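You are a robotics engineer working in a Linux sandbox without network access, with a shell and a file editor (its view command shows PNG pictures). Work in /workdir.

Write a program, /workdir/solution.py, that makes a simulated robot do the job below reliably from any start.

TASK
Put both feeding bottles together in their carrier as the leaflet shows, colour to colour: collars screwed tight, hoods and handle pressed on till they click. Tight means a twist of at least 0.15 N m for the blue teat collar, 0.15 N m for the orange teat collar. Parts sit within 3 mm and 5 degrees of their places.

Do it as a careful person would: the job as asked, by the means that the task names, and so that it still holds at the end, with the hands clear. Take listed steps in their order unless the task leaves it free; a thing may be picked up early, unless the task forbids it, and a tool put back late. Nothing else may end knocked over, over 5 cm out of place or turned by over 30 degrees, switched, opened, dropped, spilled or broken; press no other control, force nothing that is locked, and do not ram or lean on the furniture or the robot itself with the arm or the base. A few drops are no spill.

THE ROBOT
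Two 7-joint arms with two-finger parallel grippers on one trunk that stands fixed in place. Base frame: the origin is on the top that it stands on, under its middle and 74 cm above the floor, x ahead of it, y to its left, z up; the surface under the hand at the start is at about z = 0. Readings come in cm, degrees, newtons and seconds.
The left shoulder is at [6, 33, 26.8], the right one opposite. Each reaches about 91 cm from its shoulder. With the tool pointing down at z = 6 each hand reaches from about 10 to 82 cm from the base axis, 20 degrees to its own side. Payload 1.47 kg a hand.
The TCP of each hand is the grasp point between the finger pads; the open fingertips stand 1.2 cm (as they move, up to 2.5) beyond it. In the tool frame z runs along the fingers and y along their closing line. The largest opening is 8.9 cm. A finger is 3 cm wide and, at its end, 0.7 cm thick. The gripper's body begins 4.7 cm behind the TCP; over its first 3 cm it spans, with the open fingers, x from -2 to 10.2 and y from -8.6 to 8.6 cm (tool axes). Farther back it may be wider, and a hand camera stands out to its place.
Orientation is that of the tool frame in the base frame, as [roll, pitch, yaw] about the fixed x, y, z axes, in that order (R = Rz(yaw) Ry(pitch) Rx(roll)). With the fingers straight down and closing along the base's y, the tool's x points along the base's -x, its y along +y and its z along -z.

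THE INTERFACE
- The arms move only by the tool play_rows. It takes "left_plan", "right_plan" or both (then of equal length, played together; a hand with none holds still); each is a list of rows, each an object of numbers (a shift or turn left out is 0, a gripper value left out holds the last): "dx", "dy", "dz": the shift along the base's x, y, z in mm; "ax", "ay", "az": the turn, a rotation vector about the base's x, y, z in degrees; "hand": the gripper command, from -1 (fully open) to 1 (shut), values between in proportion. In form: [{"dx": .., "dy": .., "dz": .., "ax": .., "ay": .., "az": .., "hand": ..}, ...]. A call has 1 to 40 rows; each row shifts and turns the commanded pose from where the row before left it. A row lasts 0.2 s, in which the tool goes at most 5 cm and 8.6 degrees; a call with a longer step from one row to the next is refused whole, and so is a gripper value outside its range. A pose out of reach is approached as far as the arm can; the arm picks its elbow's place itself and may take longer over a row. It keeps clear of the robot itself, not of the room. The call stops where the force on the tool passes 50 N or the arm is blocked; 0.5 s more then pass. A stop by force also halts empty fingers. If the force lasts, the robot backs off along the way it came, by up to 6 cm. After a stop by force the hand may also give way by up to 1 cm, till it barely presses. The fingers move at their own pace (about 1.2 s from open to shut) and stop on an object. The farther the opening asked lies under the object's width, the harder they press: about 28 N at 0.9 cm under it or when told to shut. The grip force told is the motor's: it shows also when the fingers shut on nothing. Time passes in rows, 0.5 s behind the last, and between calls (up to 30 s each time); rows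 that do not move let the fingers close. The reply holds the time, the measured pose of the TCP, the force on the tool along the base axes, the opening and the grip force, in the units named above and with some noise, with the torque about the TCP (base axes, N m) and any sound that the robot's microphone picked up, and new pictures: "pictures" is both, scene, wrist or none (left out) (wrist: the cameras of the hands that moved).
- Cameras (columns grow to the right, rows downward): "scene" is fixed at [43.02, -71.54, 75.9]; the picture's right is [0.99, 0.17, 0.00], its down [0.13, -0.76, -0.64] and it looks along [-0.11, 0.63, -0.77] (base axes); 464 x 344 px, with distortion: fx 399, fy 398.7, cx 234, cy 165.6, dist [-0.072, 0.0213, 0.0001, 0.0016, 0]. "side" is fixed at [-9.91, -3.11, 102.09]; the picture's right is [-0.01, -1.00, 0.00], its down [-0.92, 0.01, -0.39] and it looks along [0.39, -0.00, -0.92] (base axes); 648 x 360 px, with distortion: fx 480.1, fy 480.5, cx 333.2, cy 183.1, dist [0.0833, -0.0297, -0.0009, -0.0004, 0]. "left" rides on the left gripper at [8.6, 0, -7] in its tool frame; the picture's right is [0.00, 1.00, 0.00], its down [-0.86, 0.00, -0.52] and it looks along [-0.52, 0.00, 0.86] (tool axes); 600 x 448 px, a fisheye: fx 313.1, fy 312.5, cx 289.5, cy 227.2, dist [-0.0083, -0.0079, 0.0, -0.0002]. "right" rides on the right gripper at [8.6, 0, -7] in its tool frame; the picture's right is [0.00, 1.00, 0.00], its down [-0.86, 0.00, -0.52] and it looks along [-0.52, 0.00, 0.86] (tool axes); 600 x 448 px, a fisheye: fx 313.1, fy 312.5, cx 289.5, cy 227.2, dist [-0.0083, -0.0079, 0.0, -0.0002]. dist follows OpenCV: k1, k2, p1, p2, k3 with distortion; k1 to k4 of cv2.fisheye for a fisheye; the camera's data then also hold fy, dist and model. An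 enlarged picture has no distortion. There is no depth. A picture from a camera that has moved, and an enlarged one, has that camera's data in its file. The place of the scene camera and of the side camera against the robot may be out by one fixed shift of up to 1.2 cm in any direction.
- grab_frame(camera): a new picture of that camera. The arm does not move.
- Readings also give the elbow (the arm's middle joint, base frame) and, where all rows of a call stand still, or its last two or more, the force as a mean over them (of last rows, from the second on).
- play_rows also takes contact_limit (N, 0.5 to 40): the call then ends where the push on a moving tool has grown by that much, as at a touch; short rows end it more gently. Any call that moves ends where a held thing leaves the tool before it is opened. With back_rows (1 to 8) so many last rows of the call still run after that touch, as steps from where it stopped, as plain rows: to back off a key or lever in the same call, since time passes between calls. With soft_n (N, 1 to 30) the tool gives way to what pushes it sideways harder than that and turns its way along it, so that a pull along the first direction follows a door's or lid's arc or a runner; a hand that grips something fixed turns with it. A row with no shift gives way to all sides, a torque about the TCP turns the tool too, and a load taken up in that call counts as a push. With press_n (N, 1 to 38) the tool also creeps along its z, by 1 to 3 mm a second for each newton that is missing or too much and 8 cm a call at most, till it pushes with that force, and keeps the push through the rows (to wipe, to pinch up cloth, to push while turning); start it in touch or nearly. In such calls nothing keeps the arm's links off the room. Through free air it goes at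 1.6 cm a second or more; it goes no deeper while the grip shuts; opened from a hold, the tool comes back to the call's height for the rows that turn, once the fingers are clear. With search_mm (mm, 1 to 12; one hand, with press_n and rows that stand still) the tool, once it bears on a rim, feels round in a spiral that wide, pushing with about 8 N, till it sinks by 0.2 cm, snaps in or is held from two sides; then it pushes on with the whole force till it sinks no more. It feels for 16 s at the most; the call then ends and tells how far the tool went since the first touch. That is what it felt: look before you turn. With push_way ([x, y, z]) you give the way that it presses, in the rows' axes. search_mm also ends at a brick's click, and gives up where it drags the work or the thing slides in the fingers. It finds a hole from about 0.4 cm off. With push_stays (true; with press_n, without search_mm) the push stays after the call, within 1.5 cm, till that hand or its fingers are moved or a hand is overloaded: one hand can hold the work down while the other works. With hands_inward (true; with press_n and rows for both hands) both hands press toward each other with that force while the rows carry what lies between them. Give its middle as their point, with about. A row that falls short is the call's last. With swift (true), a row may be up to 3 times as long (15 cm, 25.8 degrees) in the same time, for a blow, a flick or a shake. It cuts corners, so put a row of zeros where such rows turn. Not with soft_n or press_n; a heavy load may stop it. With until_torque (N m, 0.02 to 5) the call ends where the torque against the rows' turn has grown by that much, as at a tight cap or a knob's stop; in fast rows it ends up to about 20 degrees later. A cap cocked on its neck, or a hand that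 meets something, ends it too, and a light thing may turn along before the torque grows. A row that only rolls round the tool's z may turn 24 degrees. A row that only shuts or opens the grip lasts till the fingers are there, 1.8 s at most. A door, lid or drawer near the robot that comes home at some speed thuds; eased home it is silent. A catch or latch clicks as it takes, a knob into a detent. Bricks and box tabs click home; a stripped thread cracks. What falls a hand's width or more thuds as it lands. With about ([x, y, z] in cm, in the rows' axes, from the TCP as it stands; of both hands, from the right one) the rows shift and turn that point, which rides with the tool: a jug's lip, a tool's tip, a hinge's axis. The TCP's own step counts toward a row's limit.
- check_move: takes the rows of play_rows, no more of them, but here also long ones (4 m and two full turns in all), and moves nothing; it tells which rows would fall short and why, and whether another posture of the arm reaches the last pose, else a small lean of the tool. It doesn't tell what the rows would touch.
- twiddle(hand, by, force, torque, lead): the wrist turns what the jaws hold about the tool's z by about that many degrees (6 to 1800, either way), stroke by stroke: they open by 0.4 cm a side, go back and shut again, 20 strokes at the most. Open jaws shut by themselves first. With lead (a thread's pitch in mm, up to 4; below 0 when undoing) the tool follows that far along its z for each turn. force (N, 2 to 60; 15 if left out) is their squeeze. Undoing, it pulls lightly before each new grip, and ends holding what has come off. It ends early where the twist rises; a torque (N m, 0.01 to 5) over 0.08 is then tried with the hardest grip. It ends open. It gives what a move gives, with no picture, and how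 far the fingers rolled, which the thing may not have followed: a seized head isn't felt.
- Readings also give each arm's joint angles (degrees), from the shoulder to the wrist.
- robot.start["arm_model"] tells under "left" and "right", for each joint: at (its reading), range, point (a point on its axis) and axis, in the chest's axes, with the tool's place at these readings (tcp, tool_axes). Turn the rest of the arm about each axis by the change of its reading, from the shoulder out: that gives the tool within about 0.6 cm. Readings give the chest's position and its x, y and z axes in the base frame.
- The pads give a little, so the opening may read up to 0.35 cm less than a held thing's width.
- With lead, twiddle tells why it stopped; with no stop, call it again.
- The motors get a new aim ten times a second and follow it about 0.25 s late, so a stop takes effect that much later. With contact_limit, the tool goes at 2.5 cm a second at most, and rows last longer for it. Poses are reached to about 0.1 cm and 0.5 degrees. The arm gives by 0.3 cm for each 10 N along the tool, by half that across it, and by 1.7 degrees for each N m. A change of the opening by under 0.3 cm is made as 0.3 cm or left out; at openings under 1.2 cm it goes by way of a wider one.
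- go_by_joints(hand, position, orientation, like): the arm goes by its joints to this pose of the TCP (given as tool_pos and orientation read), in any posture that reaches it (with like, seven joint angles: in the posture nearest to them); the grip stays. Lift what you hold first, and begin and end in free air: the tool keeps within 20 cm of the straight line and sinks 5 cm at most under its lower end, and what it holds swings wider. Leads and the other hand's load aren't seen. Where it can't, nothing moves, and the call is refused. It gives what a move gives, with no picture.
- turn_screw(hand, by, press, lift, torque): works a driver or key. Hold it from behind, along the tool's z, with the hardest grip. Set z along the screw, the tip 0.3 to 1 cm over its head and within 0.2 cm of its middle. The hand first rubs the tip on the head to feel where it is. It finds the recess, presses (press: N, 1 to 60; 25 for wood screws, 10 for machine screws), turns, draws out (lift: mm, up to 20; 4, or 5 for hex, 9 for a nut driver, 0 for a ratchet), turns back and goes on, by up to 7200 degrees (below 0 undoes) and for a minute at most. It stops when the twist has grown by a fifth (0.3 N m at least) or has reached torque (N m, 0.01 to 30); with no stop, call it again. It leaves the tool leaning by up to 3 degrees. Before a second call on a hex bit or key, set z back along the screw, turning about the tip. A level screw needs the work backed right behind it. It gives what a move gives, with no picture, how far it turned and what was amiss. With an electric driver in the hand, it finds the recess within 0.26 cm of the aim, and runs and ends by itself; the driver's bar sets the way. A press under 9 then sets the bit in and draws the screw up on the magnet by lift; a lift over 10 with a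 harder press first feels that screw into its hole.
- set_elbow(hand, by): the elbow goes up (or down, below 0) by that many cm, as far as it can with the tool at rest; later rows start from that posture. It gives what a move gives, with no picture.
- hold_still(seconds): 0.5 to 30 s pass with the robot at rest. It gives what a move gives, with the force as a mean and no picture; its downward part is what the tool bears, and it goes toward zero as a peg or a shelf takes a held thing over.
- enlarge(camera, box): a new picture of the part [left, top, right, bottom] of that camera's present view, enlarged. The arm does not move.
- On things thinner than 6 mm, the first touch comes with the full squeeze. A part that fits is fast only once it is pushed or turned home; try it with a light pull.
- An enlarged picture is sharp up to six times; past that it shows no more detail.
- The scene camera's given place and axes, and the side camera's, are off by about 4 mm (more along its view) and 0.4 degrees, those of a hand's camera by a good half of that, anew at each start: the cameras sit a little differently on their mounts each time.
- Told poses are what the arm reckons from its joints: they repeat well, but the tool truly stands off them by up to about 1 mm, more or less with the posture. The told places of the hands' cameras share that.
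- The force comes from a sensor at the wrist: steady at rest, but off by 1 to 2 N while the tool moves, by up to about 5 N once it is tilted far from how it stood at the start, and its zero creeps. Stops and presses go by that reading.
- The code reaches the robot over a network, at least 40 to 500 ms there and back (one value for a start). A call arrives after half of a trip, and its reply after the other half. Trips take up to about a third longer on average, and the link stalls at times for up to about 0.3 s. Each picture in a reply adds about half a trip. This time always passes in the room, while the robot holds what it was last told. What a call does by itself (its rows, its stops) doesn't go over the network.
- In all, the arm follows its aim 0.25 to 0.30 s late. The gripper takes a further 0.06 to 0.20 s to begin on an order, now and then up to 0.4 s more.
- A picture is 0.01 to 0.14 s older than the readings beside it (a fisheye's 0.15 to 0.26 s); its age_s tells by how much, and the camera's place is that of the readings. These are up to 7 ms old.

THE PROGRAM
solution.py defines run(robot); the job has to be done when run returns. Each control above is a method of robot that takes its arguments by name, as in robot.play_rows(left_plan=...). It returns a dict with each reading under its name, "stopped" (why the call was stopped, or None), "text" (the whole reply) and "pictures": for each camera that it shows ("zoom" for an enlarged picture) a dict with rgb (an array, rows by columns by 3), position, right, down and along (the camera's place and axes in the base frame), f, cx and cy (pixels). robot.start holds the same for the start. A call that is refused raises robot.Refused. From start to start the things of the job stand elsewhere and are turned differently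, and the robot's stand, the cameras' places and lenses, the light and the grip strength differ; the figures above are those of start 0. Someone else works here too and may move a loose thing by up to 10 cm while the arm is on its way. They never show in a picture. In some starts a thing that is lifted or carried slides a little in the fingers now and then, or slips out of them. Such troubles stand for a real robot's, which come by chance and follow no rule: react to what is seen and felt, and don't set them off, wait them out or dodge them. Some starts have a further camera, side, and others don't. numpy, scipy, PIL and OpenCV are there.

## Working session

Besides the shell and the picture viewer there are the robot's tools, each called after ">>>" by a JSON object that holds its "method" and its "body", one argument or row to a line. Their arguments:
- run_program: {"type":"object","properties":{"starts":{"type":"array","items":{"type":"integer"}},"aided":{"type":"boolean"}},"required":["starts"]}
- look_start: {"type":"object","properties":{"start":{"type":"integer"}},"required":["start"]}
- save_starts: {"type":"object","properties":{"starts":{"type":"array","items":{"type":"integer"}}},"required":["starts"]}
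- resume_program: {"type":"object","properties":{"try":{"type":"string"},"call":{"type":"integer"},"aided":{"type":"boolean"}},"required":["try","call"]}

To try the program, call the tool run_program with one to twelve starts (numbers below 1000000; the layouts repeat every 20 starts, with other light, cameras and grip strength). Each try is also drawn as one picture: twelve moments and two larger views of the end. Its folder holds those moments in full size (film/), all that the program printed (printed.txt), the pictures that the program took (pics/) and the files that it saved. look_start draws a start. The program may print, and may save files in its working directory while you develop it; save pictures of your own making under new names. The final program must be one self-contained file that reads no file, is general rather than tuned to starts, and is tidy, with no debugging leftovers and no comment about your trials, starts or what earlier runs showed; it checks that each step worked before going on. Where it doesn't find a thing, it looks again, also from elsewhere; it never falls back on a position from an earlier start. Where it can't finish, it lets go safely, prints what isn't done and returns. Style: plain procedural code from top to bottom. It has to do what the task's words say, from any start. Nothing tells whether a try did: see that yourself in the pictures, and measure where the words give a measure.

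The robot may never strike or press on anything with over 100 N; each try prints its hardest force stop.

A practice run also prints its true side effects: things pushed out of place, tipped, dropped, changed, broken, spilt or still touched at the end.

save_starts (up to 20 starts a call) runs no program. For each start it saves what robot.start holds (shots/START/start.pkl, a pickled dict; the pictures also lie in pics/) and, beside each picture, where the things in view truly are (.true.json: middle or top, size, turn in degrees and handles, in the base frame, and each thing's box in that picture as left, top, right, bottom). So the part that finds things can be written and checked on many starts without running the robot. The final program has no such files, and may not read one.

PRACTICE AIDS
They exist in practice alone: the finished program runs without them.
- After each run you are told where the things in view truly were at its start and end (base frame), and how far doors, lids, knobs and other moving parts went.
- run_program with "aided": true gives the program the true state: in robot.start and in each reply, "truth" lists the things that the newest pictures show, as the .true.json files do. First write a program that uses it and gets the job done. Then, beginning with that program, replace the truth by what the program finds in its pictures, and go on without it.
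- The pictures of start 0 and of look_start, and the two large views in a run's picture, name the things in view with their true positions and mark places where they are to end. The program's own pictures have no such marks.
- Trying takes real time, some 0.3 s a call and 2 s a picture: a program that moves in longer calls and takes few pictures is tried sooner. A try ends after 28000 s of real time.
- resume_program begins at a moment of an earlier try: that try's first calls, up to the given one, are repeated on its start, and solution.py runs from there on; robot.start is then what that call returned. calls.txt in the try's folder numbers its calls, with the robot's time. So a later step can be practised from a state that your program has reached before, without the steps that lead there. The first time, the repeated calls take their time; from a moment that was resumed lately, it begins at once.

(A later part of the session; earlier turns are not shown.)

>>> {"method": "run_program", "body": {
  "starts": [0]
}}

```text
start 0: the program ran to its end; ended at 10 s after 9 calls; force stops 0; side effects: none; picture: runs/003_start0/film.png
truly, at the start (base frame, cm): bottle carrier middle [27.1, -0.2, 1.7], turned -7.0 degrees; blue feeding bottle middle [34.4, 38.5, 5.7], turned -66.0 degrees; vent tube middle [38.5, 31.6, 4.6], turned 114.0 degrees; teat middle [34.4, 21.1, 2.5], turned 114.0 degrees; orange feeding bottle middle [31.3, -44.6, 5.7], turned -95.0 degrees; vent tube middle [40.0, -37.3, 4.6], turned 85.0 degrees; teat middle [32.7, -28.6, 2.5], turned 85.0 degrees; blue teat collar middle [23.5, -42.9, 1.6], turned 85.0 degrees; blue bottle hood middle [21.1, 31.6, 2.7], turned 114.0 degrees; orange teat collar middle [26.7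, 18.7, 1.6], turned 114.0 degrees; orange bottle hood middle [24.7, -28.9, 2.7], turned 85.0 degrees; carrier handle middle [39.3, -45.8, 9.7], turned 85.0 degrees; bottle leaflet middle [60.8, -11.7, 13.3], turned -89.0 degrees; green drying tray middle [31.2, 28.4, 3.0], turned -66.0 degrees; purple drying tray middle [32.0, -36.6, 3.0], turned -95.0 degrees
truly, at the end (base frame, cm): bottle carrier middle [27.1, -0.2, 1.7], turned -7.0 degrees; blue feeding bottle middle [34.4, 38.5, 5.7], turned -66.0 degrees; vent tube middle [38.5, 31.6, 4.6], turned 114.0 degrees; teat middle [34.4, 21.1, 2.5], turned 114.0 degrees; orange feeding bottle middle [31.3, -44.6, 5.7], turned -95.0 degrees; vent tube middle [40.0, -37.3, 4.6], turned 85.0 degrees; teat middle [32.7, -28.6, 2.5], turned 85.0 degrees; blue teat collar middle [23.5, -42.9, 1.6], turned 85.0 degrees; blue bottle hood middle [21.1, 31.6, 2.7], turned 114.0 degrees; orange teat collar middle [26.7, 18.7, 1.6], turned 114.0 degrees; orange bottle hood middle [24.7, -28.9, 2.7], turned 85.0 degrees; carrier handle middle [39.3, -45.8, 9.7], turned 85.0 degrees; green drying tray middle [31.2, 28.4, 3.0], turned -66.0 degrees; purple drying tray middle [32.0, -36.6, 3.0], turned -95.0 degrees
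grasp_force', 'left_joint angles', 'left_elbow', 'right_tool_pos', 'right_orientation', 'right_ft_force', 'right_mean force', 'right_torque', 'right_grip_width', 'right_grasp_force', 'right_joint angles', 'right_elbow', "left joints allow a turn about the tool's z of", 'chest position', 'chest axes', 'pictures']
time_s: 4.1
left_tool_pos: [34.99, 34.96, 34.95]
left_orientation: [-180.0, 0.0, -179.9]
left_ft_force: [-0.3, -0.1, 0.1]
left_mean force: [-0.35, -0.06, 0.0]
left_torque: [0.02, -0.05, 0.0]
left_grip_width: 8.88
left_grasp_force: 0.1
left_joint angles: [30.2, -40.5, -22.3, 128.5, -14.3, 89.8, -167.1]
left_elbow: [-6.28, 42.4, 52.21]
right_tool_pos: [40.01, -12.05, 38.05]
right_orientation: [179.8, 24.8, -180.0]
right_ft_force: [-0.7, -0.5, -0.9]
right_mean force: [-0.65, -0.53, -0.77]
right_torque: [0.1, -0.15, 0.03]
right_grip_width: 8.88
right_grasp_force: 0.1
right_joint angles: [75.2, -35.1, -24.9, 126.3, -35.1, 72.5, -120.8]
right_elbow: [4.8, -46.12, 53.5]
right joints allow a turn about the tool's z of: [360.0, -70.0]
chest position: [0.02, 0.01, 26.8]
chest axes: [[1.0, 0.0, 0.0], [0.0, 1.0, 0.0], [0.0, 0.0, 1.0]]
{'position': array([ 29.25, -12.05,  40.76]), 'right': array([-1.e-04,  1.e+00,  3.e-03]), 'down': array([ 0.5594, -0.0024,  0.8289]), 'along': array([ 0.8289,  0.0017, -0.5594]), 'f': 770.1, 'cx': 488.4, 'cy': 577.8, 'age_s': 0.231, 'rgb': (600, 600, 3)} ['stopped', 'text', '2.46 times; it has an f, cx and cy of its own', 'pictures']
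{'position': array([ 29.25, -12.05,  40.76]), 'right': array([-0.    ,  1.    ,  0.0031]), 'down': array([ 0.5595, -0.0025,  0.8289]), 'along': array([ 0.8289,  0.0018, -0.5595]), 'f': 737.5, 'cx': 50.9, 'cy': 574.8, 'age_s': 0.24, 'rgb': (600, 600, 3)} ['stopped', 'text', '2.36 times; it has an f, cx and cy of its own', 'pictures']
{'position': array([ 29.25, -12.05,  40.76]), 'right': array([-1.0e-04,  1.0e+00,  3.1e-03]), 'down': array([ 0.5594, -0.0025,  0.8289]), 'along': array([ 0.8289,  0.0018, -0.5594]), 'f': 839.4, 'cx': 487.3, 'cy': 243.4, 'age_s': 0.251, 'rgb': (600, 600, 3)} ['stopped', 'text', '2.68 times; it has an f, cx and cy of its own', 'pictures']
{'position': array([ 29.25, -12.05,  40.76]), 'right': array([-1.0e-04,  1.0e+00,  3.1e-03]), 'down': array([ 0.5595, -0.0025,  0.8289]), 'along': array([ 0.8289,  0.0018, -0.5595]), 'f': 808.1, 'cx': 51.8, 'cy': 243.7, 'age_s': 0.257, 'rgb': (600, 600, 3)} ['stopped', 'text', '2.58 times; it has an f, cx and cy of its own', 'pictures']
```

```bash
cd /workdir; ls -R runs/003_start0; cat runs/003_start0/calls.txt; head -50 runs/003_start0/printed.txt
```

```text
runs/003_start0:
a_right.png
a_scene.png
calls.txt
film
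film.png
pics
printed.txt
solution.py
z0.png
z1.png
z2.png
z3.png
zc.png
zs.png

runs/003_start0/film:
00_0s.png
01_0s.png
02_4s.png
03_4s.png
04_4s.png
05_4s.png
06_9s.png
07_9s.png
08_9s.png
09_9s.png
10_10s.png
11_10s.png

runs/003_start0/pics:
000_left.json
000_left.png
000_right.json
000_right.png
000_scene.json
000_scene.png
000_side.json
000_side.png
002_right.json
002_right.png
002_scene.json
002_scene.png
003_zoom.json
003_zoom.png
004_zoom.json
004_zoom.png
005_zoom.json
005_zoom.png
006_zoom.json
006_zoom.png
007_right.json
007_right.png
007_scene.json
007_scene.png
008_zoom.json
008_zoom.png
009_zoom.json
009_zoom.png
1 2.1 s play_rows
2 4.1 s play_rows
3 4.8 s enlarge
4 5.2 s enlarge
5 5.7 s enlarge
6 6.2 s enlarge
7 9.2 s play_rows
8 9.7 s enlarge
9 10.2 s enlarge
time_s: 2.1
left_tool_pos: [34.98, 34.98, 34.96]
left_orientation: [-180.0, 0.0, -179.9]
left_ft_force: [-0.3, -0.1, 0.0]
left_mean force: [-0.79, 0.34, 0.23]
left_torque: [0.01, -0.05, 0.0]
left_grip_width: 8.88
left_grasp_force: 0.1
left_joint angles: [30.2, -40.6, -22.3, 128.5, -14.3, 89.8, -167.1]
left_elbow: [-6.28, 42.4, 52.21]
right_tool_pos: [43.71, -15.26, 27.61]
right_orientation: [-180.0, 0.0, 180.0]
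right_ft_force: [0.0, 0.2, 0.1]
right_mean force: [0.01, 0.04, 0.01]
right_torque: [-0.02, 0.0, 0.0]
right_grip_width: 8.88
right_grasp_force: 0.0
right_joint angles: [83.3, -19.7, -51.1, 120.9, -16.0, 72.5, -141.2]
right_elbow: [9.31, -40.2, 55.51]
left joints allow a turn about the tool's z of: [80.0, -360.0]
chest position: [0.02, 0.01, 26.8]
chest axes: [[1.0, 0.0, 0.0], [0.0, 1.0, 0.0], [0.0, 0.0, 1.0]]
['stopped', 'text', 'time_s', 'left_tool_pos', 'left_orientation', 'left_ft_force', 'left_mean force', 'left_torque', 'left_grip_width', 'left_grasp_force', 'left_joint angles', 'left_elbow', 'right_tool_pos', 'right_orientation', 'right_ft_force', 'right_mean force', 'right_torque', 'right_grip_width', 'right_grasp_force', 'right_joint angles', 'right_elbow', "left joints allow a turn about the tool's z of", 'chest position', 'chest axes', 'pictures']
time_s: 4.1
left_tool_pos: [34.99, 34.96, 34.95]
left_orientation: [-180.0, 0.0, -179.9]
left_ft_force: [-0.3, -0.1, 0.1]
left_mean force: [-0.35, -0.06, 0.0]
left_torque: [0.02, -0.05, 0.0]
left_grip_width: 8.88
left_grasp_force: 0.1
left_joint angles: [30.2, -40.5, -22.3, 128.5, -14.3, 89.8, -167.1]
left_elbow: [-6.28, 42.4, 52.21]
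right_tool_pos: [40.01, -12.05, 38.05]
right_orientation: [179.8, 24.8, -180.0]
right_ft_force: [-0.7, -0.5, -0.9]
right_mean force: [-0.65, -0.53, -0.77]
right_torque: [0.1, -0.15, 0.03]
right_grip_width: 8.88
right_grasp_force: 0.1
right_joint angles: [75.2, -35.1, -24.9, 126.3, -35.1, 72.5, -120.8]
right_elbow: [4.8, -46.12, 53.5]
right joints allow a turn about the tool's z of: [360.0, -70.0]
chest position: [0.02, 0.01, 26.8]
chest axes: [[1.0, 0.0, 0.0], [0.0, 1.0, 0.0], [0.0, 0.0, 1.0]]
{'position': array([ 29.25, -12.05,  40.76]), 'right': array([-1.e-04,  1.e+00,  3.e-03]), 'down': array([ 0.5594, -0.0024,  0.8289]), 'along': array([ 0.8289,  0.0017, -0.5594]), 'f': 770.1, 'cx': 488.4, 'cy': 577.8, 'age_s': 0.231, 'rgb': (600, 600, 3)} ['stopped', 'text', '2.46 times; it has an f, cx and cy of its own', 'pictures']
{'position': array([ 29.25, -12.05,  40.76]), 'right': array([-0.    ,  1.    ,  0.0031]), 'down': array([ 0.5595, -0.0025,  0.8289]), 'along': array([ 0.8289,  0.0018, -0.5595]), 'f': 737.5, 'cx': 50.9, 'cy': 574.8, 'age_s': 0.24, 'rgb': (600, 600, 3)} ['stopped', 'text', '2.36 times; it has an f, cx and cy of its own', 'pictures']
{'position': array([ 29.25, -12.05,  40.76]), 'right': array([-1.0e-04,  1.0e+00,  3.1e-03]), 'down': array([ 0.5594, -0.0025,  0.8289]), 'along': array([ 0.8289,  0.0018, -0.5594]), 'f': 839.4, 'cx': 487.3, 'cy': 243.4, 'age_s': 0.251, 'rgb': (600, 600, 3)} ['stopped', 'text', '2.68 times; it has an f, cx and cy of its own', 'pictures']
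{'position': array([ 29.25, -12.05,  40.76]), 'right': array([-1.0e-04,  1.0e+00,  3.1e-03]), 'down': array([ 0.5595, -0.0025,  0.8289]), 'along': array([ 0.8289,  0.0018, -0.5595]), 'f': 808.1, 'cx': 51.8, 'cy': 243.7, 'age_s': 0.257, 'rgb': (600, 600, 3)} ['stopped', 'text', '2.58 times; it has an f, cx and cy of its own', 'pictures']
```

```bash
cd /workdir/runs/003_start0; python3 -c "
import cv2,numpy as np
z=[cv2.imread(f'z{i}.png') for i in range(4)]
m=np.vstack([np.hstack(z[:2]),np.hstack(z[2:])])[::-1,::-1]
cv2.imwrite('/workdir/tmp/leaf.png',cv2.convertScaleAbs(m,alpha=1.5))
"
```

```text
(no output)
```

View /workdir/tmp/leaf.png

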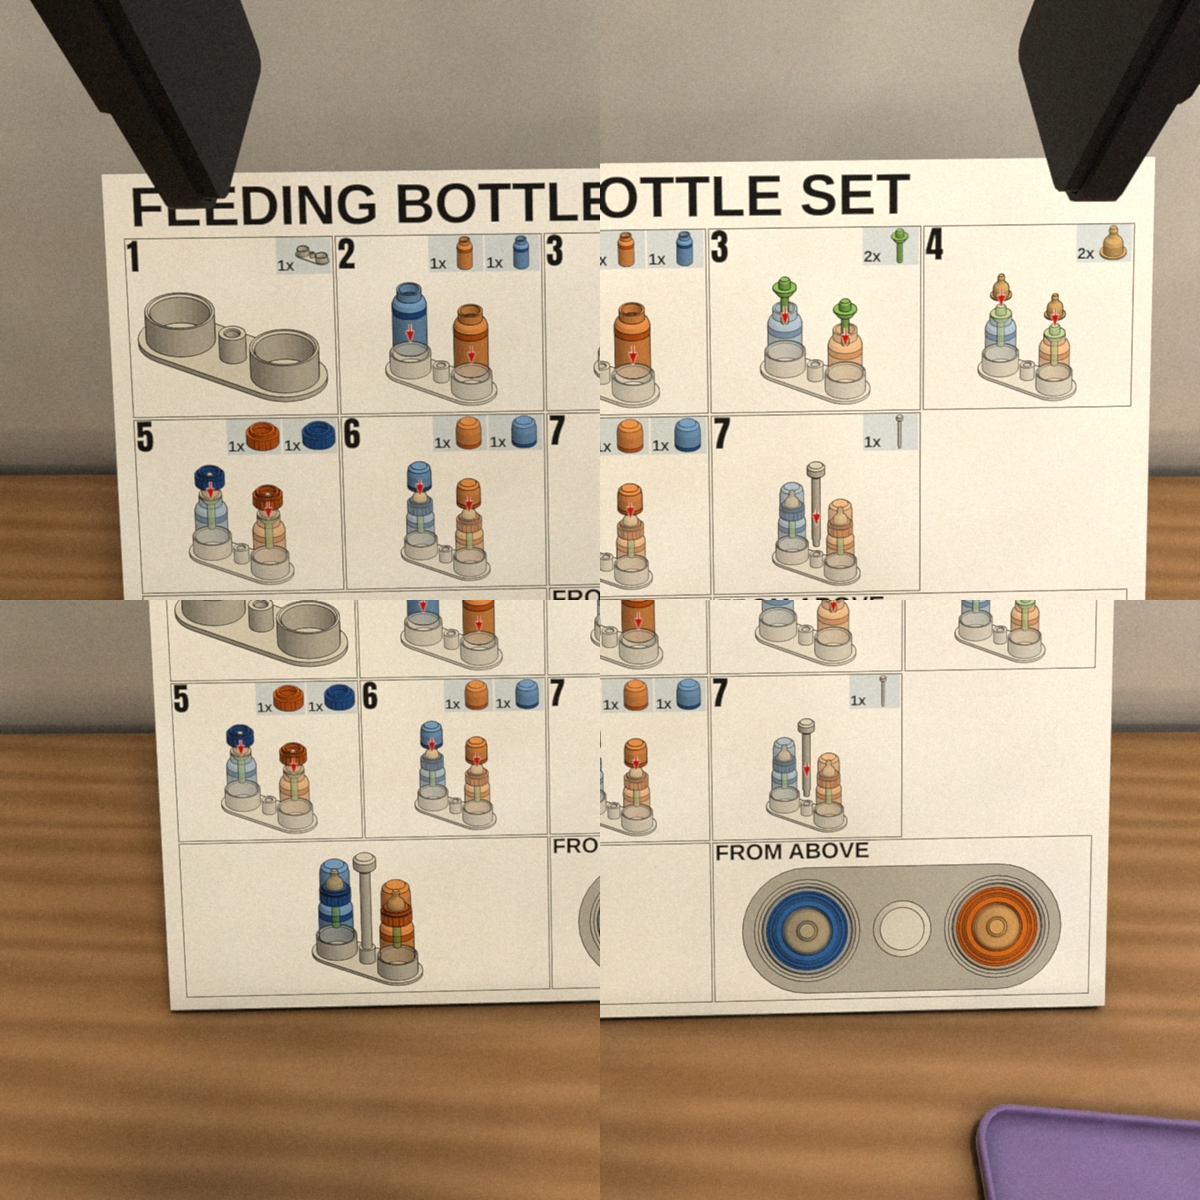

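View /workdir/runs/003_start0/film.png

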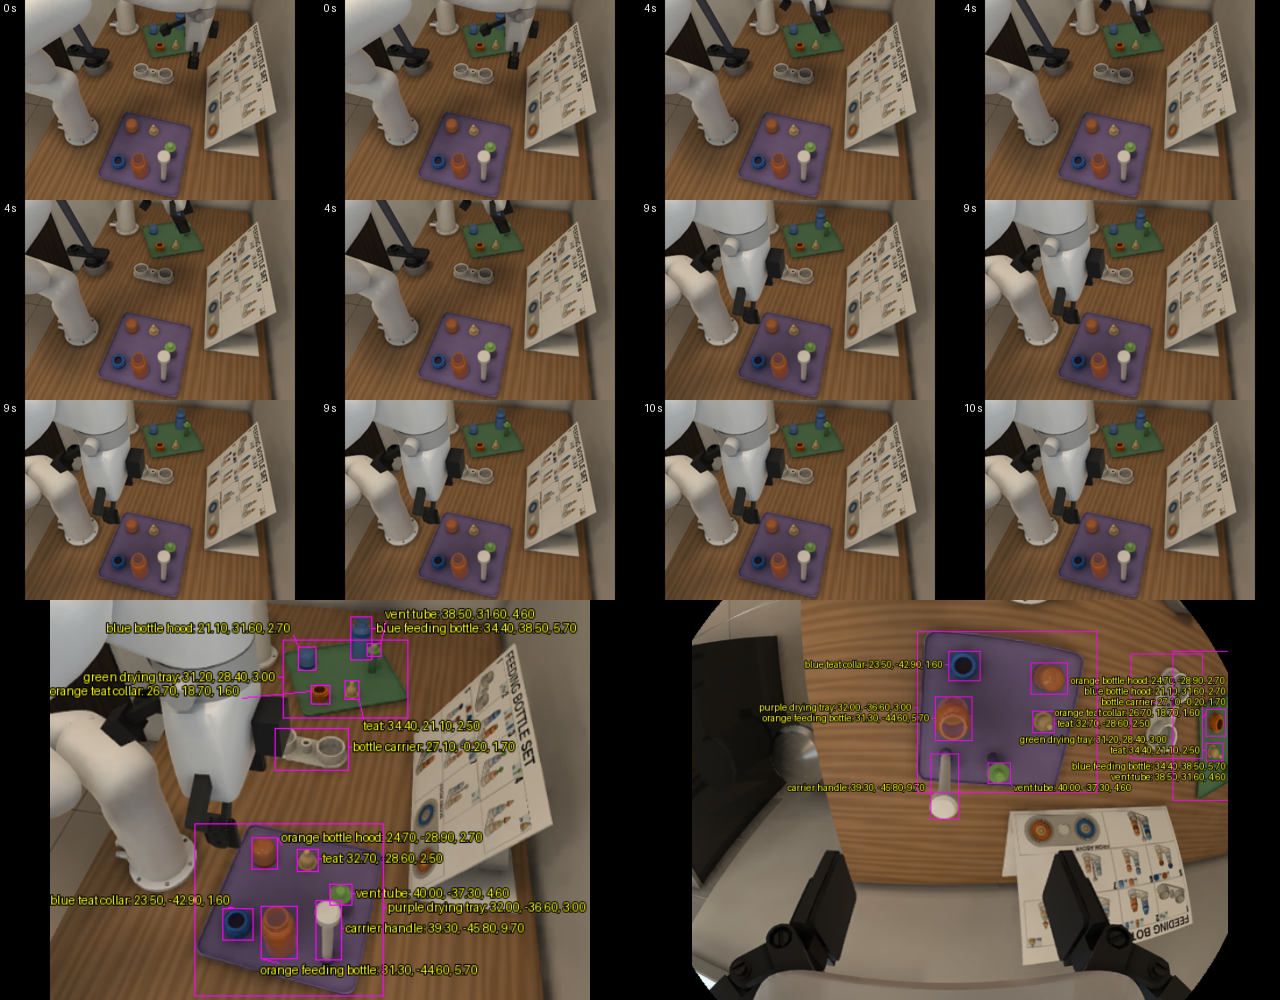

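```bash
cd /workdir; mkdir -p dev; cat > dev/base.py <<'E'
import numpy as np, cv2, pickle, time
from scipy.spatial.transform import Rotation as Rot
def save(n,p): cv2.imwrite(n+'.png',p['rgb'][:,:,::-1]); pickle.dump(p,open(n+'.pkl','wb'))
def pose(r,h): return np.array(r[h+'_tool_pos']), Rot.from_euler('xyz',r[h+'_orientation'],degrees=True)
D=Rot.from_euler('xyz',[180,0,180],degrees=True)
def Rz(a): return Rot.from_euler('z',a,degrees=True)
def Ry(a): return Rot.from_euler('y',a,degrees=True)
def Rx(a): return Rot.from_euler('x',a,degrees=True)
class S: pass
def rows(r,h,p,R,v=45,hand=None):
    p0,R0=pose(r,h); d=(np.array(p)-p0)*10; w=(R*R0.inv()).as_rotvec(degrees=True)
    n=int(max(np.linalg.norm(d)/v,np.linalg.norm(w)/8))+1
    row=dict(dx=d[0]/n,dy=d[1]/n,dz=d[2]/n,ax=w[0]/n,ay=w[1]/n,az=w[2]/n)
    if hand is not None: row['hand']=hand
    return [row]*n+[{}]*2
def brief(r,h,tag=''):
    print(tag,'t=%.1f'%r['time_s'],h,r[h+'_tool_pos'],r[h+'_orientation'],'F',r.get(h+'_mean force',r[h+'_ft_force']),'T',r[h+'_torque'],'w',r[h+'_grip_width'],r[h+'_grasp_force'],'J',r[h+'_joint angles'],'STOP %s'%r['stopped'] if r['stopped'] else '', {k:v for k,v in r.items() if not k.startswith(('left_','right_','chest','pictures','text','time_s','stopped','truth','left joints','right joints'))} or '')
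def go(h,p,R=None,v=45,hand=None,**k):
    if R is None: R=pose(S.r,h)[1]
    S.r=S.robot.play_rows(**{h+'_plan':rows(S.r,h,p,R,v,hand)},**k); brief(S.r,h,'go'); return S.r
def project(p,X):
    d=np.asarray(X,float)-p['position']; c=np.stack([d@p['right'],d@p['down'],d@p['along']],-1)
    if p.get('model')=='fisheye':
        r=np.hypot(c[...,0],c[...,1])+1e-12; th=np.arctan2(r,c[...,2]); k=p['dist']
        s=th*(1+k[0]*th**2+k[1]*th**4+k[2]*th**6+k[3]*th**8)/r; x,y=c[...,0]*s,c[...,1]*s
    else:
        x,y=c[...,0]/c[...,2],c[...,1]/c[...,2]
        if 'dist' in p:
            k=p['dist']; r2=x*x+y*y; s=1+k[0]*r2+k[1]*r2**2+k[4]*r2**3
            x,y=x*s+2*k[2]*x*y+k[3]*(r2+2*x*x),y*s+k[2]*(r2+2*y*y)+2*k[3]*x*y
    return np.stack([p['cx']+p['f']*x,p['cy']+p.get('fy',p['f'])*y],-1)
def zoom(cam,X,rad,name):
    p=S.robot.grab_frame(camera=cam)['pictures'][cam]
    u=project(p,X); d=np.linalg.norm(np.array(X)-p['position']); s=rad/d*p['f']
    H,W=p['rgb'].shape[:2]
    b=[int(max(0,u[0]-s)),int(max(0,u[1]-s)),int(min(W,u[0]+s)),int(min(H,u[1]+s))]
    z=S.robot.enlarge(camera=cam,box=b)['pictures']['zoom']; save(name,z); save(name+'_full',p); return z
def look_pose(X,dist,yaw,pitch):
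    """tool pose so that camera looks at X from dist; pitch = tool tilt"""
    R=Rz(yaw)*Ry(pitch)*D
    al=R.apply([-0.5177,0,0.8556]); cam=np.array(X)-al*dist
    return cam-R.apply([8.55,0,-6.97]),R
E
cat > dev/t1.py <<'E'
def run(robot):
    S.robot=robot; S.r=robot.start
    go('left',[35,40,38],D)
    P={'carrier':([27.1,-0.2,2],11,32),'teat':([32.7,-28.6,2.5],3,22),'hood':([24.7,-28.9,2.7],3.6,22),'collar':([23.5,-42.9,1.6],3.6,28),'bottle':([31.3,-44.6,7],6.5,30),'vent':([40,-37.3,5],5,27),'handle':([39.3,-45.8,10],11,32)}
    for n,(X,rad,dist) in P.items():
        p,R=look_pose(X,dist,0,25)
        go('right',p,R); zoom('right',X,rad,'top_'+n)
    go('right',[35,-15,30],D)
    go('right',[30,-8,28],Rz(-60)*Ry(-30)*D)
    R=Rz(-80)*Ry(-55)*D
    go('right',[32,-16,14],R)
    for n,(X,rad,dist) in P.items():
        if n!='carrier': zoom('right',X,rad,'side_'+n)
E
cat dev/base.py dev/t1.py > solution.py
```

```text
(no output)
```

>>> {"method": "run_program", "body": {
  "starts": [0]
}}

```text
start 0: the program ran to its end; ended at 36 s after 37 calls; force stops 0; side effects: none; picture: runs/004_start0/film.png
truly, at the start (base frame, cm): bottle carrier middle [27.1, -0.2, 1.7], turned -7.0 degrees; blue feeding bottle middle [34.4, 38.5, 5.7], turned -66.0 degrees; vent tube middle [38.5, 31.6, 4.6], turned 114.0 degrees; teat middle [34.4, 21.1, 2.5], turned 114.0 degrees; orange feeding bottle middle [31.3, -44.6, 5.7], turned -95.0 degrees; vent tube middle [40.0, -37.3, 4.6], turned 85.0 degrees; teat middle [32.7, -28.6, 2.5], turned 85.0 degrees; blue teat collar middle [23.5, -42.9, 1.6], turned 85.0 degrees; blue bottle hood middle [21.1, 31.6, 2.7], turned 114.0 degrees; orange teat collar middle [26.7, 18.7, 1.6], turned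 114.0 degrees; orange bottle hood middle [24.7, -28.9, 2.7], turned 85.0 degrees; carrier handle middle [39.3, -45.8, 9.7], turned 85.0 degrees; bottle leaflet middle [60.8, -11.7, 13.3], turned -89.0 degrees; green drying tray middle [31.2, 28.4, 3.0], turned -66.0 degrees; purple drying tray middle [32.0, -36.6, 3.0], turned -95.0 degrees
truly, at the end (base frame, cm): bottle carrier middle [27.1, -0.2, 1.7], turned -7.0 degrees; blue feeding bottle middle [34.4, 38.5, 5.7], turned -66.0 degrees; vent tube middle [38.5, 31.6, 4.6], turned 114.0 degrees; teat middle [34.4, 21.1, 2.5], turned 114.0 degrees; orange feeding bottle middle [31.3, -44.6, 5.7], turned -95.0 degrees; vent tube middle [40.0, -37.3, 4.6], turned 85.0 degrees; teat middle [32.7, -28.6, 2.5], turned 85.0 degrees; blue teat collar middle [23.5, -42.9, 1.6], turned 85.0 degrees; blue bottle hood middle [21.1, 31.6, 2.7], turned 114.0 degrees; orange teat collar middle [26.7, 18.7, 1.6], turned 114.0 degrees; orange bottle hood middle [24.7, -28.9, 2.7], turned 85.0 degrees; carrier handle middle [39.3, -45.8, 9.7], turned 85.0 degrees; purple drying tray middle [32.0, -36.6, 3.0], turned -95.0 degrees; bottle leaflet middle [60.8, -11.7, 13.3], turned -89.0 degrees; green drying tray middle [31.2, 28.4, 3.0], turned -66.0 degrees
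go t=2.3 left [34.96, 40.04, 37.97] [-180.0, 0.0, -179.9] F [-0.62, 0.59, 0.15] T [0.03, -0.04, 0.0] w 8.88 0.1 J [38.5, -43.2, -31.4, 121.1, -21.1, 97.1, -168.2]  
go t=4.6 right [28.45, -0.26, 23.91] [-179.8, -24.8, 179.8] F [0.2, 0.65, 0.6] T [-0.02, 0.04, 0.01] w 8.88 0.0 J [93.3, -1.1, -47.7, 115.7, 16.7, 83.2, -138.8]  
go t=8.1 right [35.15, -28.58, 14.44] [179.9, -25.0, 180.0] F [0.88, -0.36, 0.68] T [-0.07, -0.01, 0.04] w 8.88 0.0 J [76.8, -17.8, -67.8, 137.0, -11.0, 75.2, -161.1]  
go t=10.5 right [27.19, -28.94, 14.63] [179.8, -25.1, -179.6] F [0.08, 0.2, 1.05] T [-0.05, 0.01, 0.03] w 8.88 0.0 J [62.1, -36.6, -52.1, 151.0, -19.1, 79.6, -150.3]  
go t=13.5 right [25.26, -42.86, 19.55] [180.0, -25.2, -180.0] F [0.37, -0.29, 1.23] T [-0.04, 0.03, 0.03] w 8.88 0.2 J [45.3, -50.0, -52.8, 144.9, -32.0, 99.1, -163.4]  
go t=16.2 right [32.89, -44.55, 26.93] [180.0, -25.0, 180.0] F [0.74, -0.19, 1.25] T [-0.04, 0.0, 0.02] w 8.88 0.0 J [65.2, -45.4, -61.4, 121.9, -31.4, 109.2, -162.2]  
go t=19.0 right [41.87, -37.36, 21.84] [-179.9, -24.8, 179.9] F [1.38, 0.41, 0.62] T [-0.06, 0.0, 0.03] w 8.88 0.1 J [93.1, -35.0, -84.0, 114.7, -27.3, 96.4, -158.3]  
go t=21.6 right [40.74, -45.76, 31.96] [-179.9, -25.0, 179.9] F [0.2, -0.56, 1.26] T [-0.05, 0.02, 0.03] w 8.88 0.1 J [89.5, -44.4, -74.4, 98.0, -34.8, 118.8, -161.4]  
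go t=25.2 right [34.95, -15.01, 29.97] [180.0, 0.0, 180.0] F [0.28, 0.63, -0.16] T [0.03, 0.04, 0.01] w 8.88 0.0 J [88.5, -39.7, -42.0, 129.3, -25.5, 83.1, -122.9]  
go t=28.2 right [30.05, -8.01, 27.97] [179.9, 29.7, 120.1] F [0.1, -0.31, -0.52] T [0.0, 0.02, -0.01] w 8.88 0.0 J [78.4, -14.9, -13.6, 124.7, -27.3, 88.5, -49.1]  
go t=30.4 right [31.98, -16.03, 14.08] [-179.8, 55.3, 100.0] F [0.78, -0.26, -0.9] T [-0.01, 0.08, -0.08] w 8.88 0.0 J [72.4, 9.9, -14.3, 130.1, -31.3, 87.0, -27.1]
```

```bash
cd /workdir; cat > dev/mont.py <<'E'
import sys,cv2,numpy as np
out=sys.argv[1]; cols=int(sys.argv[2]); size=int(sys.argv[3]); ims=[]
for f in sys.argv[4:]:
    im=cv2.imread(f); s=size/max(im.shape[:2]); im=cv2.resize(im,None,fx=s,fy=s,interpolation=cv2.INTER_AREA if s<1 else cv2.INTER_CUBIC)
    ims.append((cv2.convertScaleAbs(im,alpha=1.35),f))
H=max(i.shape[0] for i,_ in ims); W=max(i.shape[1] for i,_ in ims); t=[]
for im,f in ims:
    c=np.zeros((H,W,3),np.uint8); c[:im.shape[0],:im.shape[1]]=im; cv2.putText(c,f.split('/')[-1][:-4],(4,14),0,0.45,(0,255,255),1); t.append(c)
while len(t)%cols: t.append(t[0]*0)
cv2.imwrite(out,np.vstack([np.hstack(t[i:i+cols]) for i in range(0,len(t),cols)]))
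E
R=runs/004_start0; python3 dev/mont.py tmp/m.png 4 480 $R/top_{carrier,teat,hood,collar,bottle,vent,handle}.png $R/side_teat_full.png; python3 dev/mont.py tmp/m2.png 3 600 $R/side_{teat,hood,collar,bottle,vent,handle}.png
```

```text
(no output)
```

View /workdir/tmp/m.png

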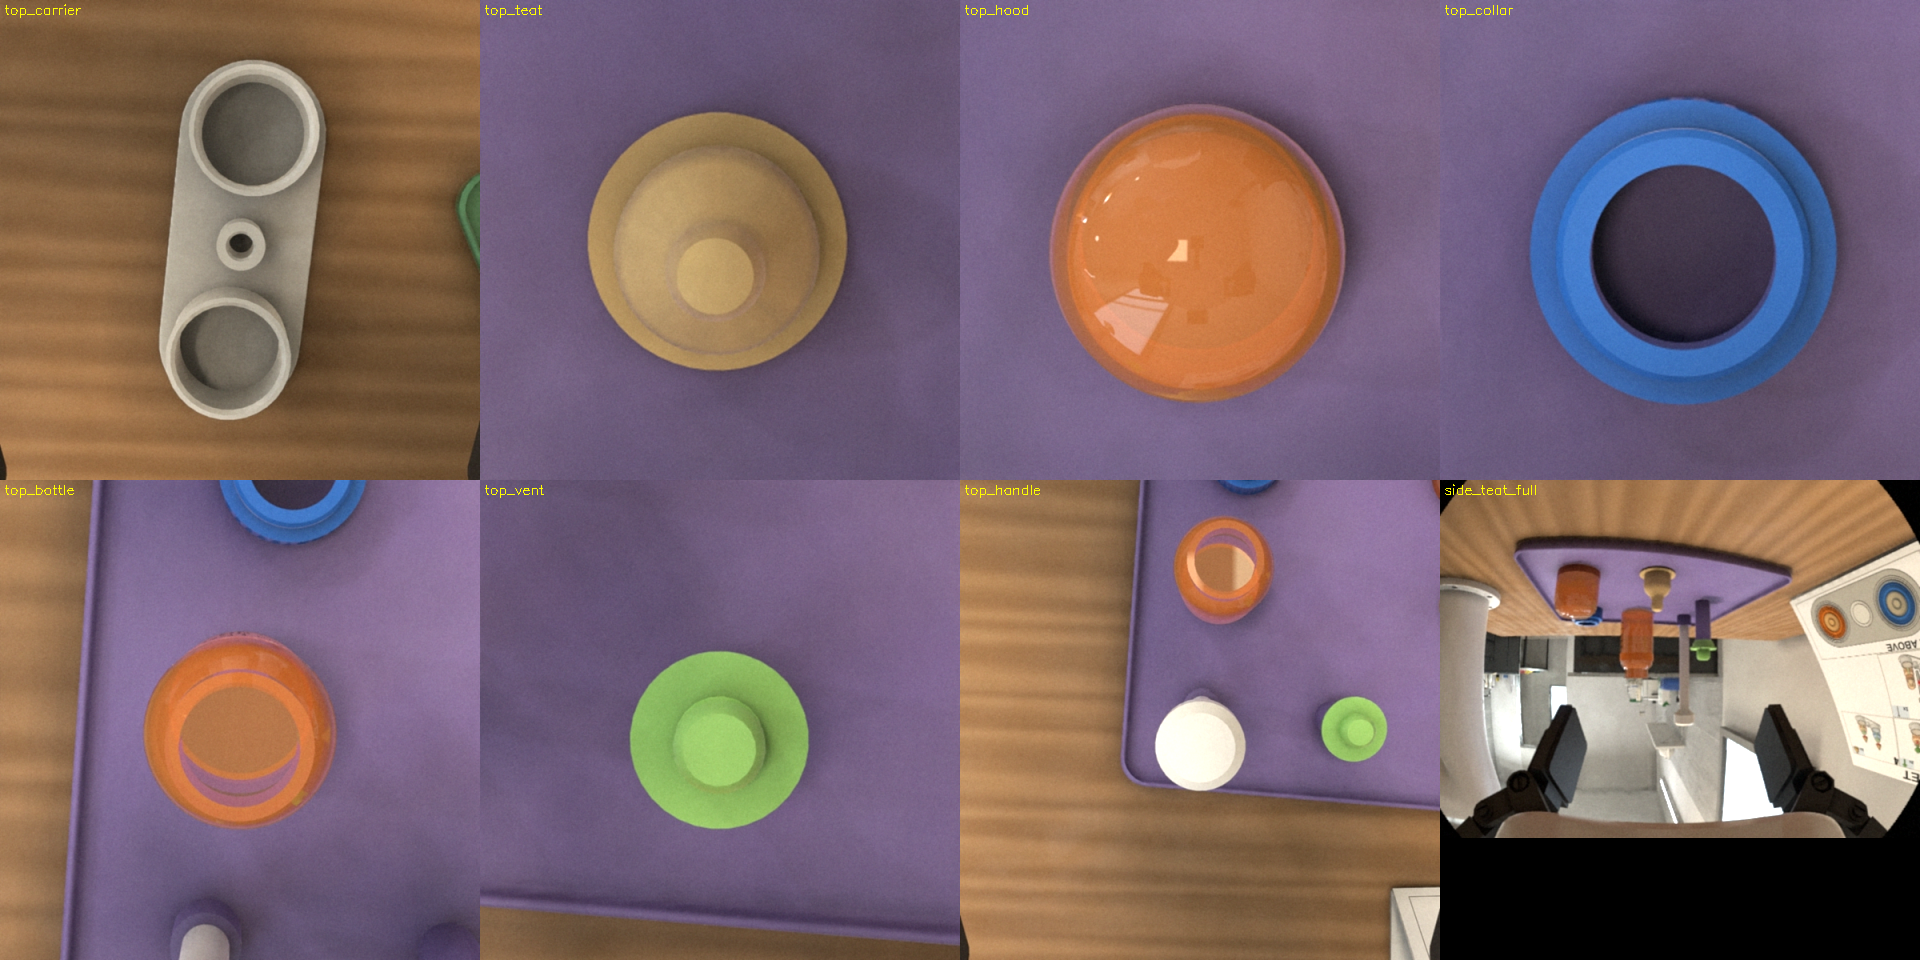

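View /workdir/tmp/m2.png

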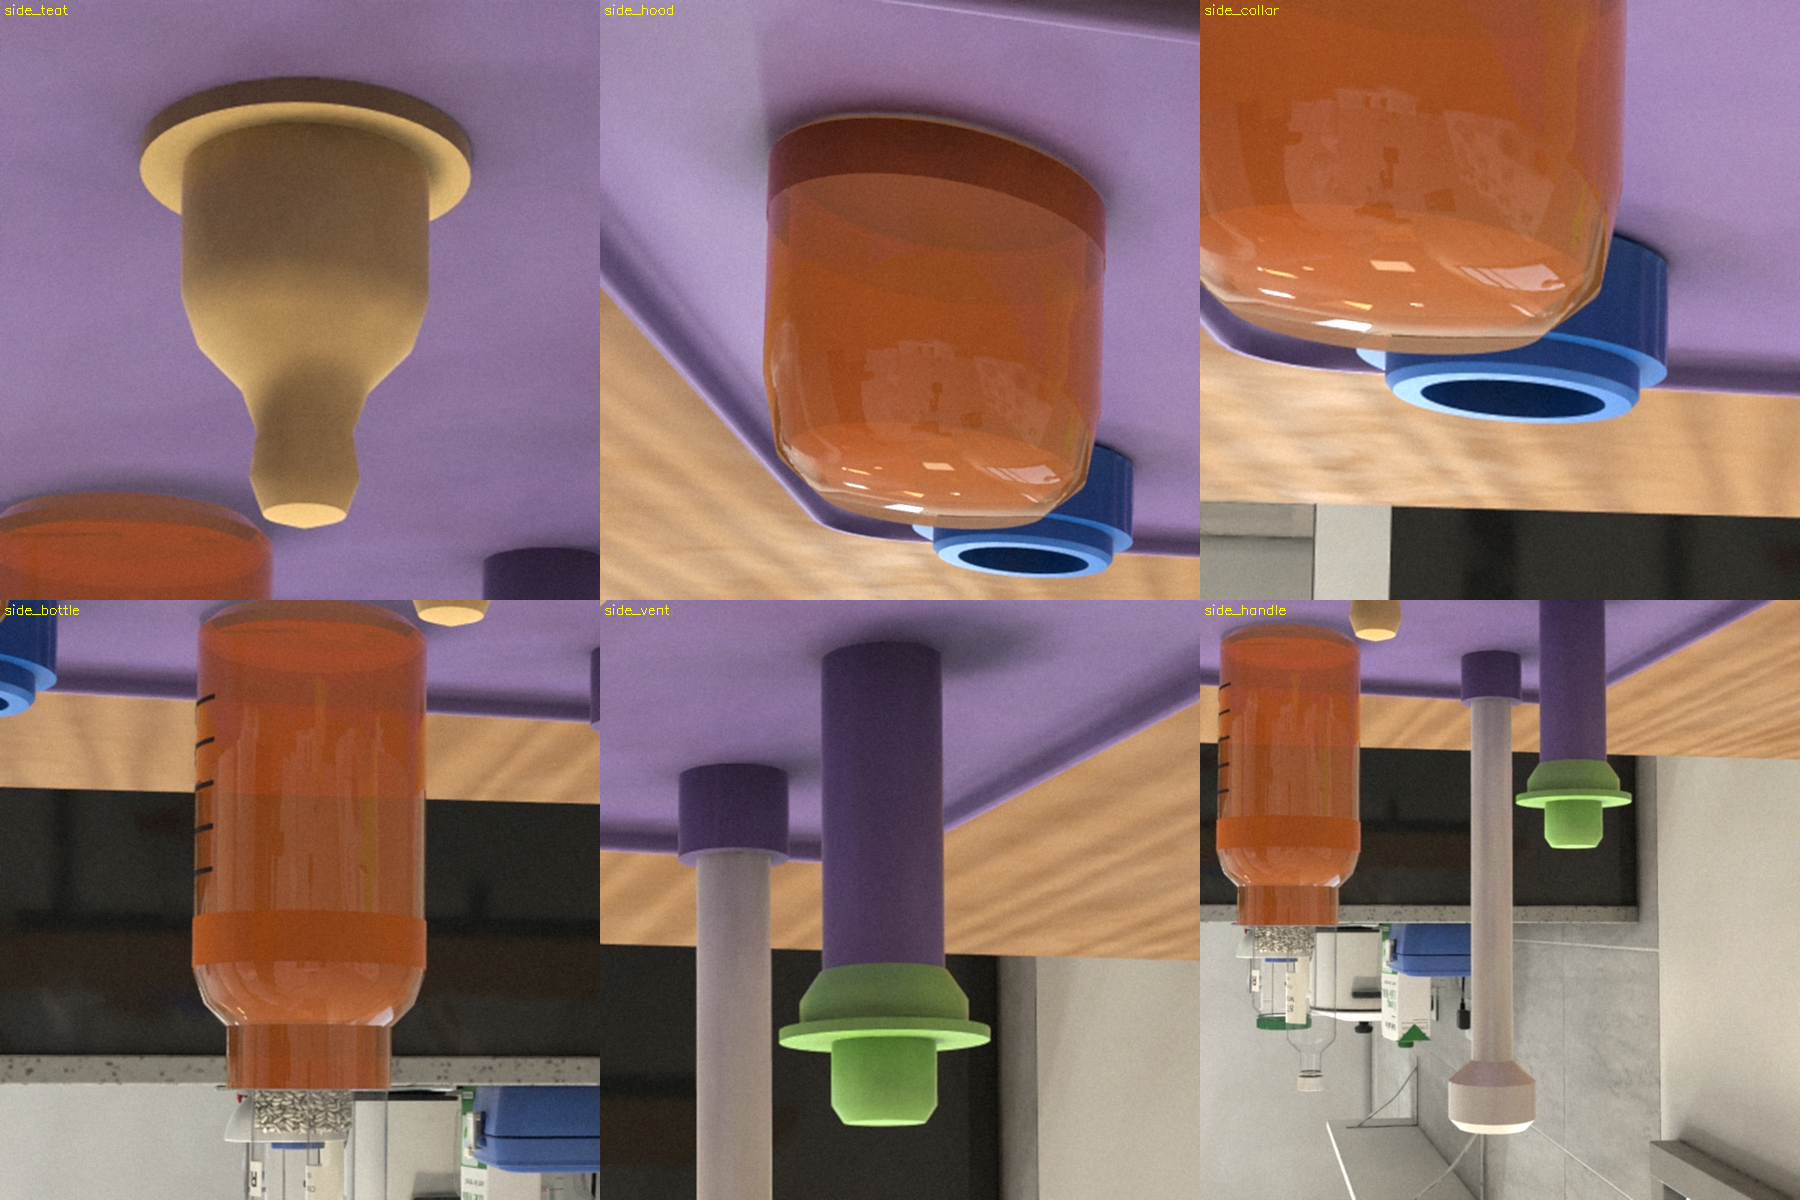

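```bash
cd /workdir; cat > dev/meas.py <<'E'
import sys; sys.path.insert(0,'/workdir/dev')
from base import *
def warp(p,O,u,v,ur,vr,ppc):
    a=np.arange(ur[0],ur[1],1/ppc); b=np.arange(vr[1],vr[0],-1/ppc)
    X=np.array(O)+a[None,:,None]*np.array(u)+b[:,None,None]*np.array(v)
    m=project(p,X).astype(np.float32)
    im=cv2.remap(p['rgb'][:,:,::-1].copy(),m[...,0],m[...,1],cv2.INTER_CUBIC); im=cv2.convertScaleAbs(im,alpha=1.35)
    o=im.copy()
    for x in np.arange(np.ceil(ur[0]*2)/2,ur[1],0.5):
        c=int(round((x-ur[0])*ppc)); cv2.line(o,(c,0),(c,o.shape[0]),(255,255,255) if x%1==0 else (160,160,160),1)
        if x%1==0: cv2.putText(im,'%g'%x,(c+2,12),0,0.45,(0,255,255),1);cv2.putText(o,'%g'%x,(c+2,12),0,0.45,(0,255,255),1)
    for y in np.arange(np.ceil(vr[0]*2)/2,vr[1],0.5):
        c=int(round((vr[1]-y)*ppc)); cv2.line(o,(0,c),(o.shape[1],c),(255,255,255) if y%1==0 else (160,160,160),1)
        if y%1==0: cv2.putText(im,'%g'%y,(2,c-2),0,0.45,(0,255,255),1);cv2.putText(o,'%g'%y,(2,c-2),0,0.45,(0,255,255),1)
    return cv2.addWeighted(im,0.65,o,0.35,0)
def side(f,xy,ur,vr,ppc):
    p=pickle.load(open(f,'rb')); d=np.array([*xy,0])-p['position']; d[2]=0; print(f,'dist',np.linalg.norm(d),'camz',p['position'][2]); d/=np.linalg.norm(d)
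    return warp(p,[*xy,0],np.cross(d,[0,0,1]),[0,0,1],ur,vr,ppc)
def hs(ims):
    H=max(i.shape[0] for i in ims); return np.hstack([np.pad(i,((0,H-i.shape[0]),(0,4),(0,0))) for i in ims])
E
cat > tmp/m1.py <<'E'
import sys; sys.path.insert(0,'/workdir/dev')
from meas import *
R='runs/004_start0/'
a=side(R+'side_teat.pkl',[32.7,-28.6],(-2.5,2.5),(-0.5,5.5),100)
b=side(R+'side_hood.pkl',[24.7,-28.9],(-3,3),(-1,6),100)
c=side(R+'side_vent.pkl',[40,-37.3],(-2.5,2.5),(0,9.5),100)
cv2.imwrite('tmp/m.png',hs([a,b,c]))
a=side(R+'side_bottle.pkl',[31.3,-44.6],(-3,3),(0,12),80)
b=side(R+'side_handle.pkl',[39.3,-45.8],(-2.5,2.5),(0,20),50)
c=side(R+'side_collar.pkl',[23.5,-42.9],(-3,3),(-0.5,4),100)
p=pickle.load(open(R+'top_carrier.pkl','rb')); y=np.radians(-7)
d=warp(p,[27.1,-0.2,3.4],[np.sin(y),-np.cos(y),0],[np.cos(y),np.sin(y),0],(-4.5,4.5),(-10,10),50)
cv2.imwrite('tmp/m2.png',hs([a,b,c,d]))
E
python3 tmp/m1.py
```

```text
runs/004_start0/side_teat.pkl dist 23.23704370181371 camz 10.96
runs/004_start0/side_hood.pkl dist 24.003003978669003 camz 10.97
runs/004_start0/side_vent.pkl dist 33.298831811341365 camz 10.96
runs/004_start0/side_bottle.pkl dist 39.10872281218092 camz 10.96
runs/004_start0/side_handle.pkl dist 41.32926566006224 camz 10.96
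runs/004_start0/side_collar.pkl dist 37.966303480849966 camz 10.96
```

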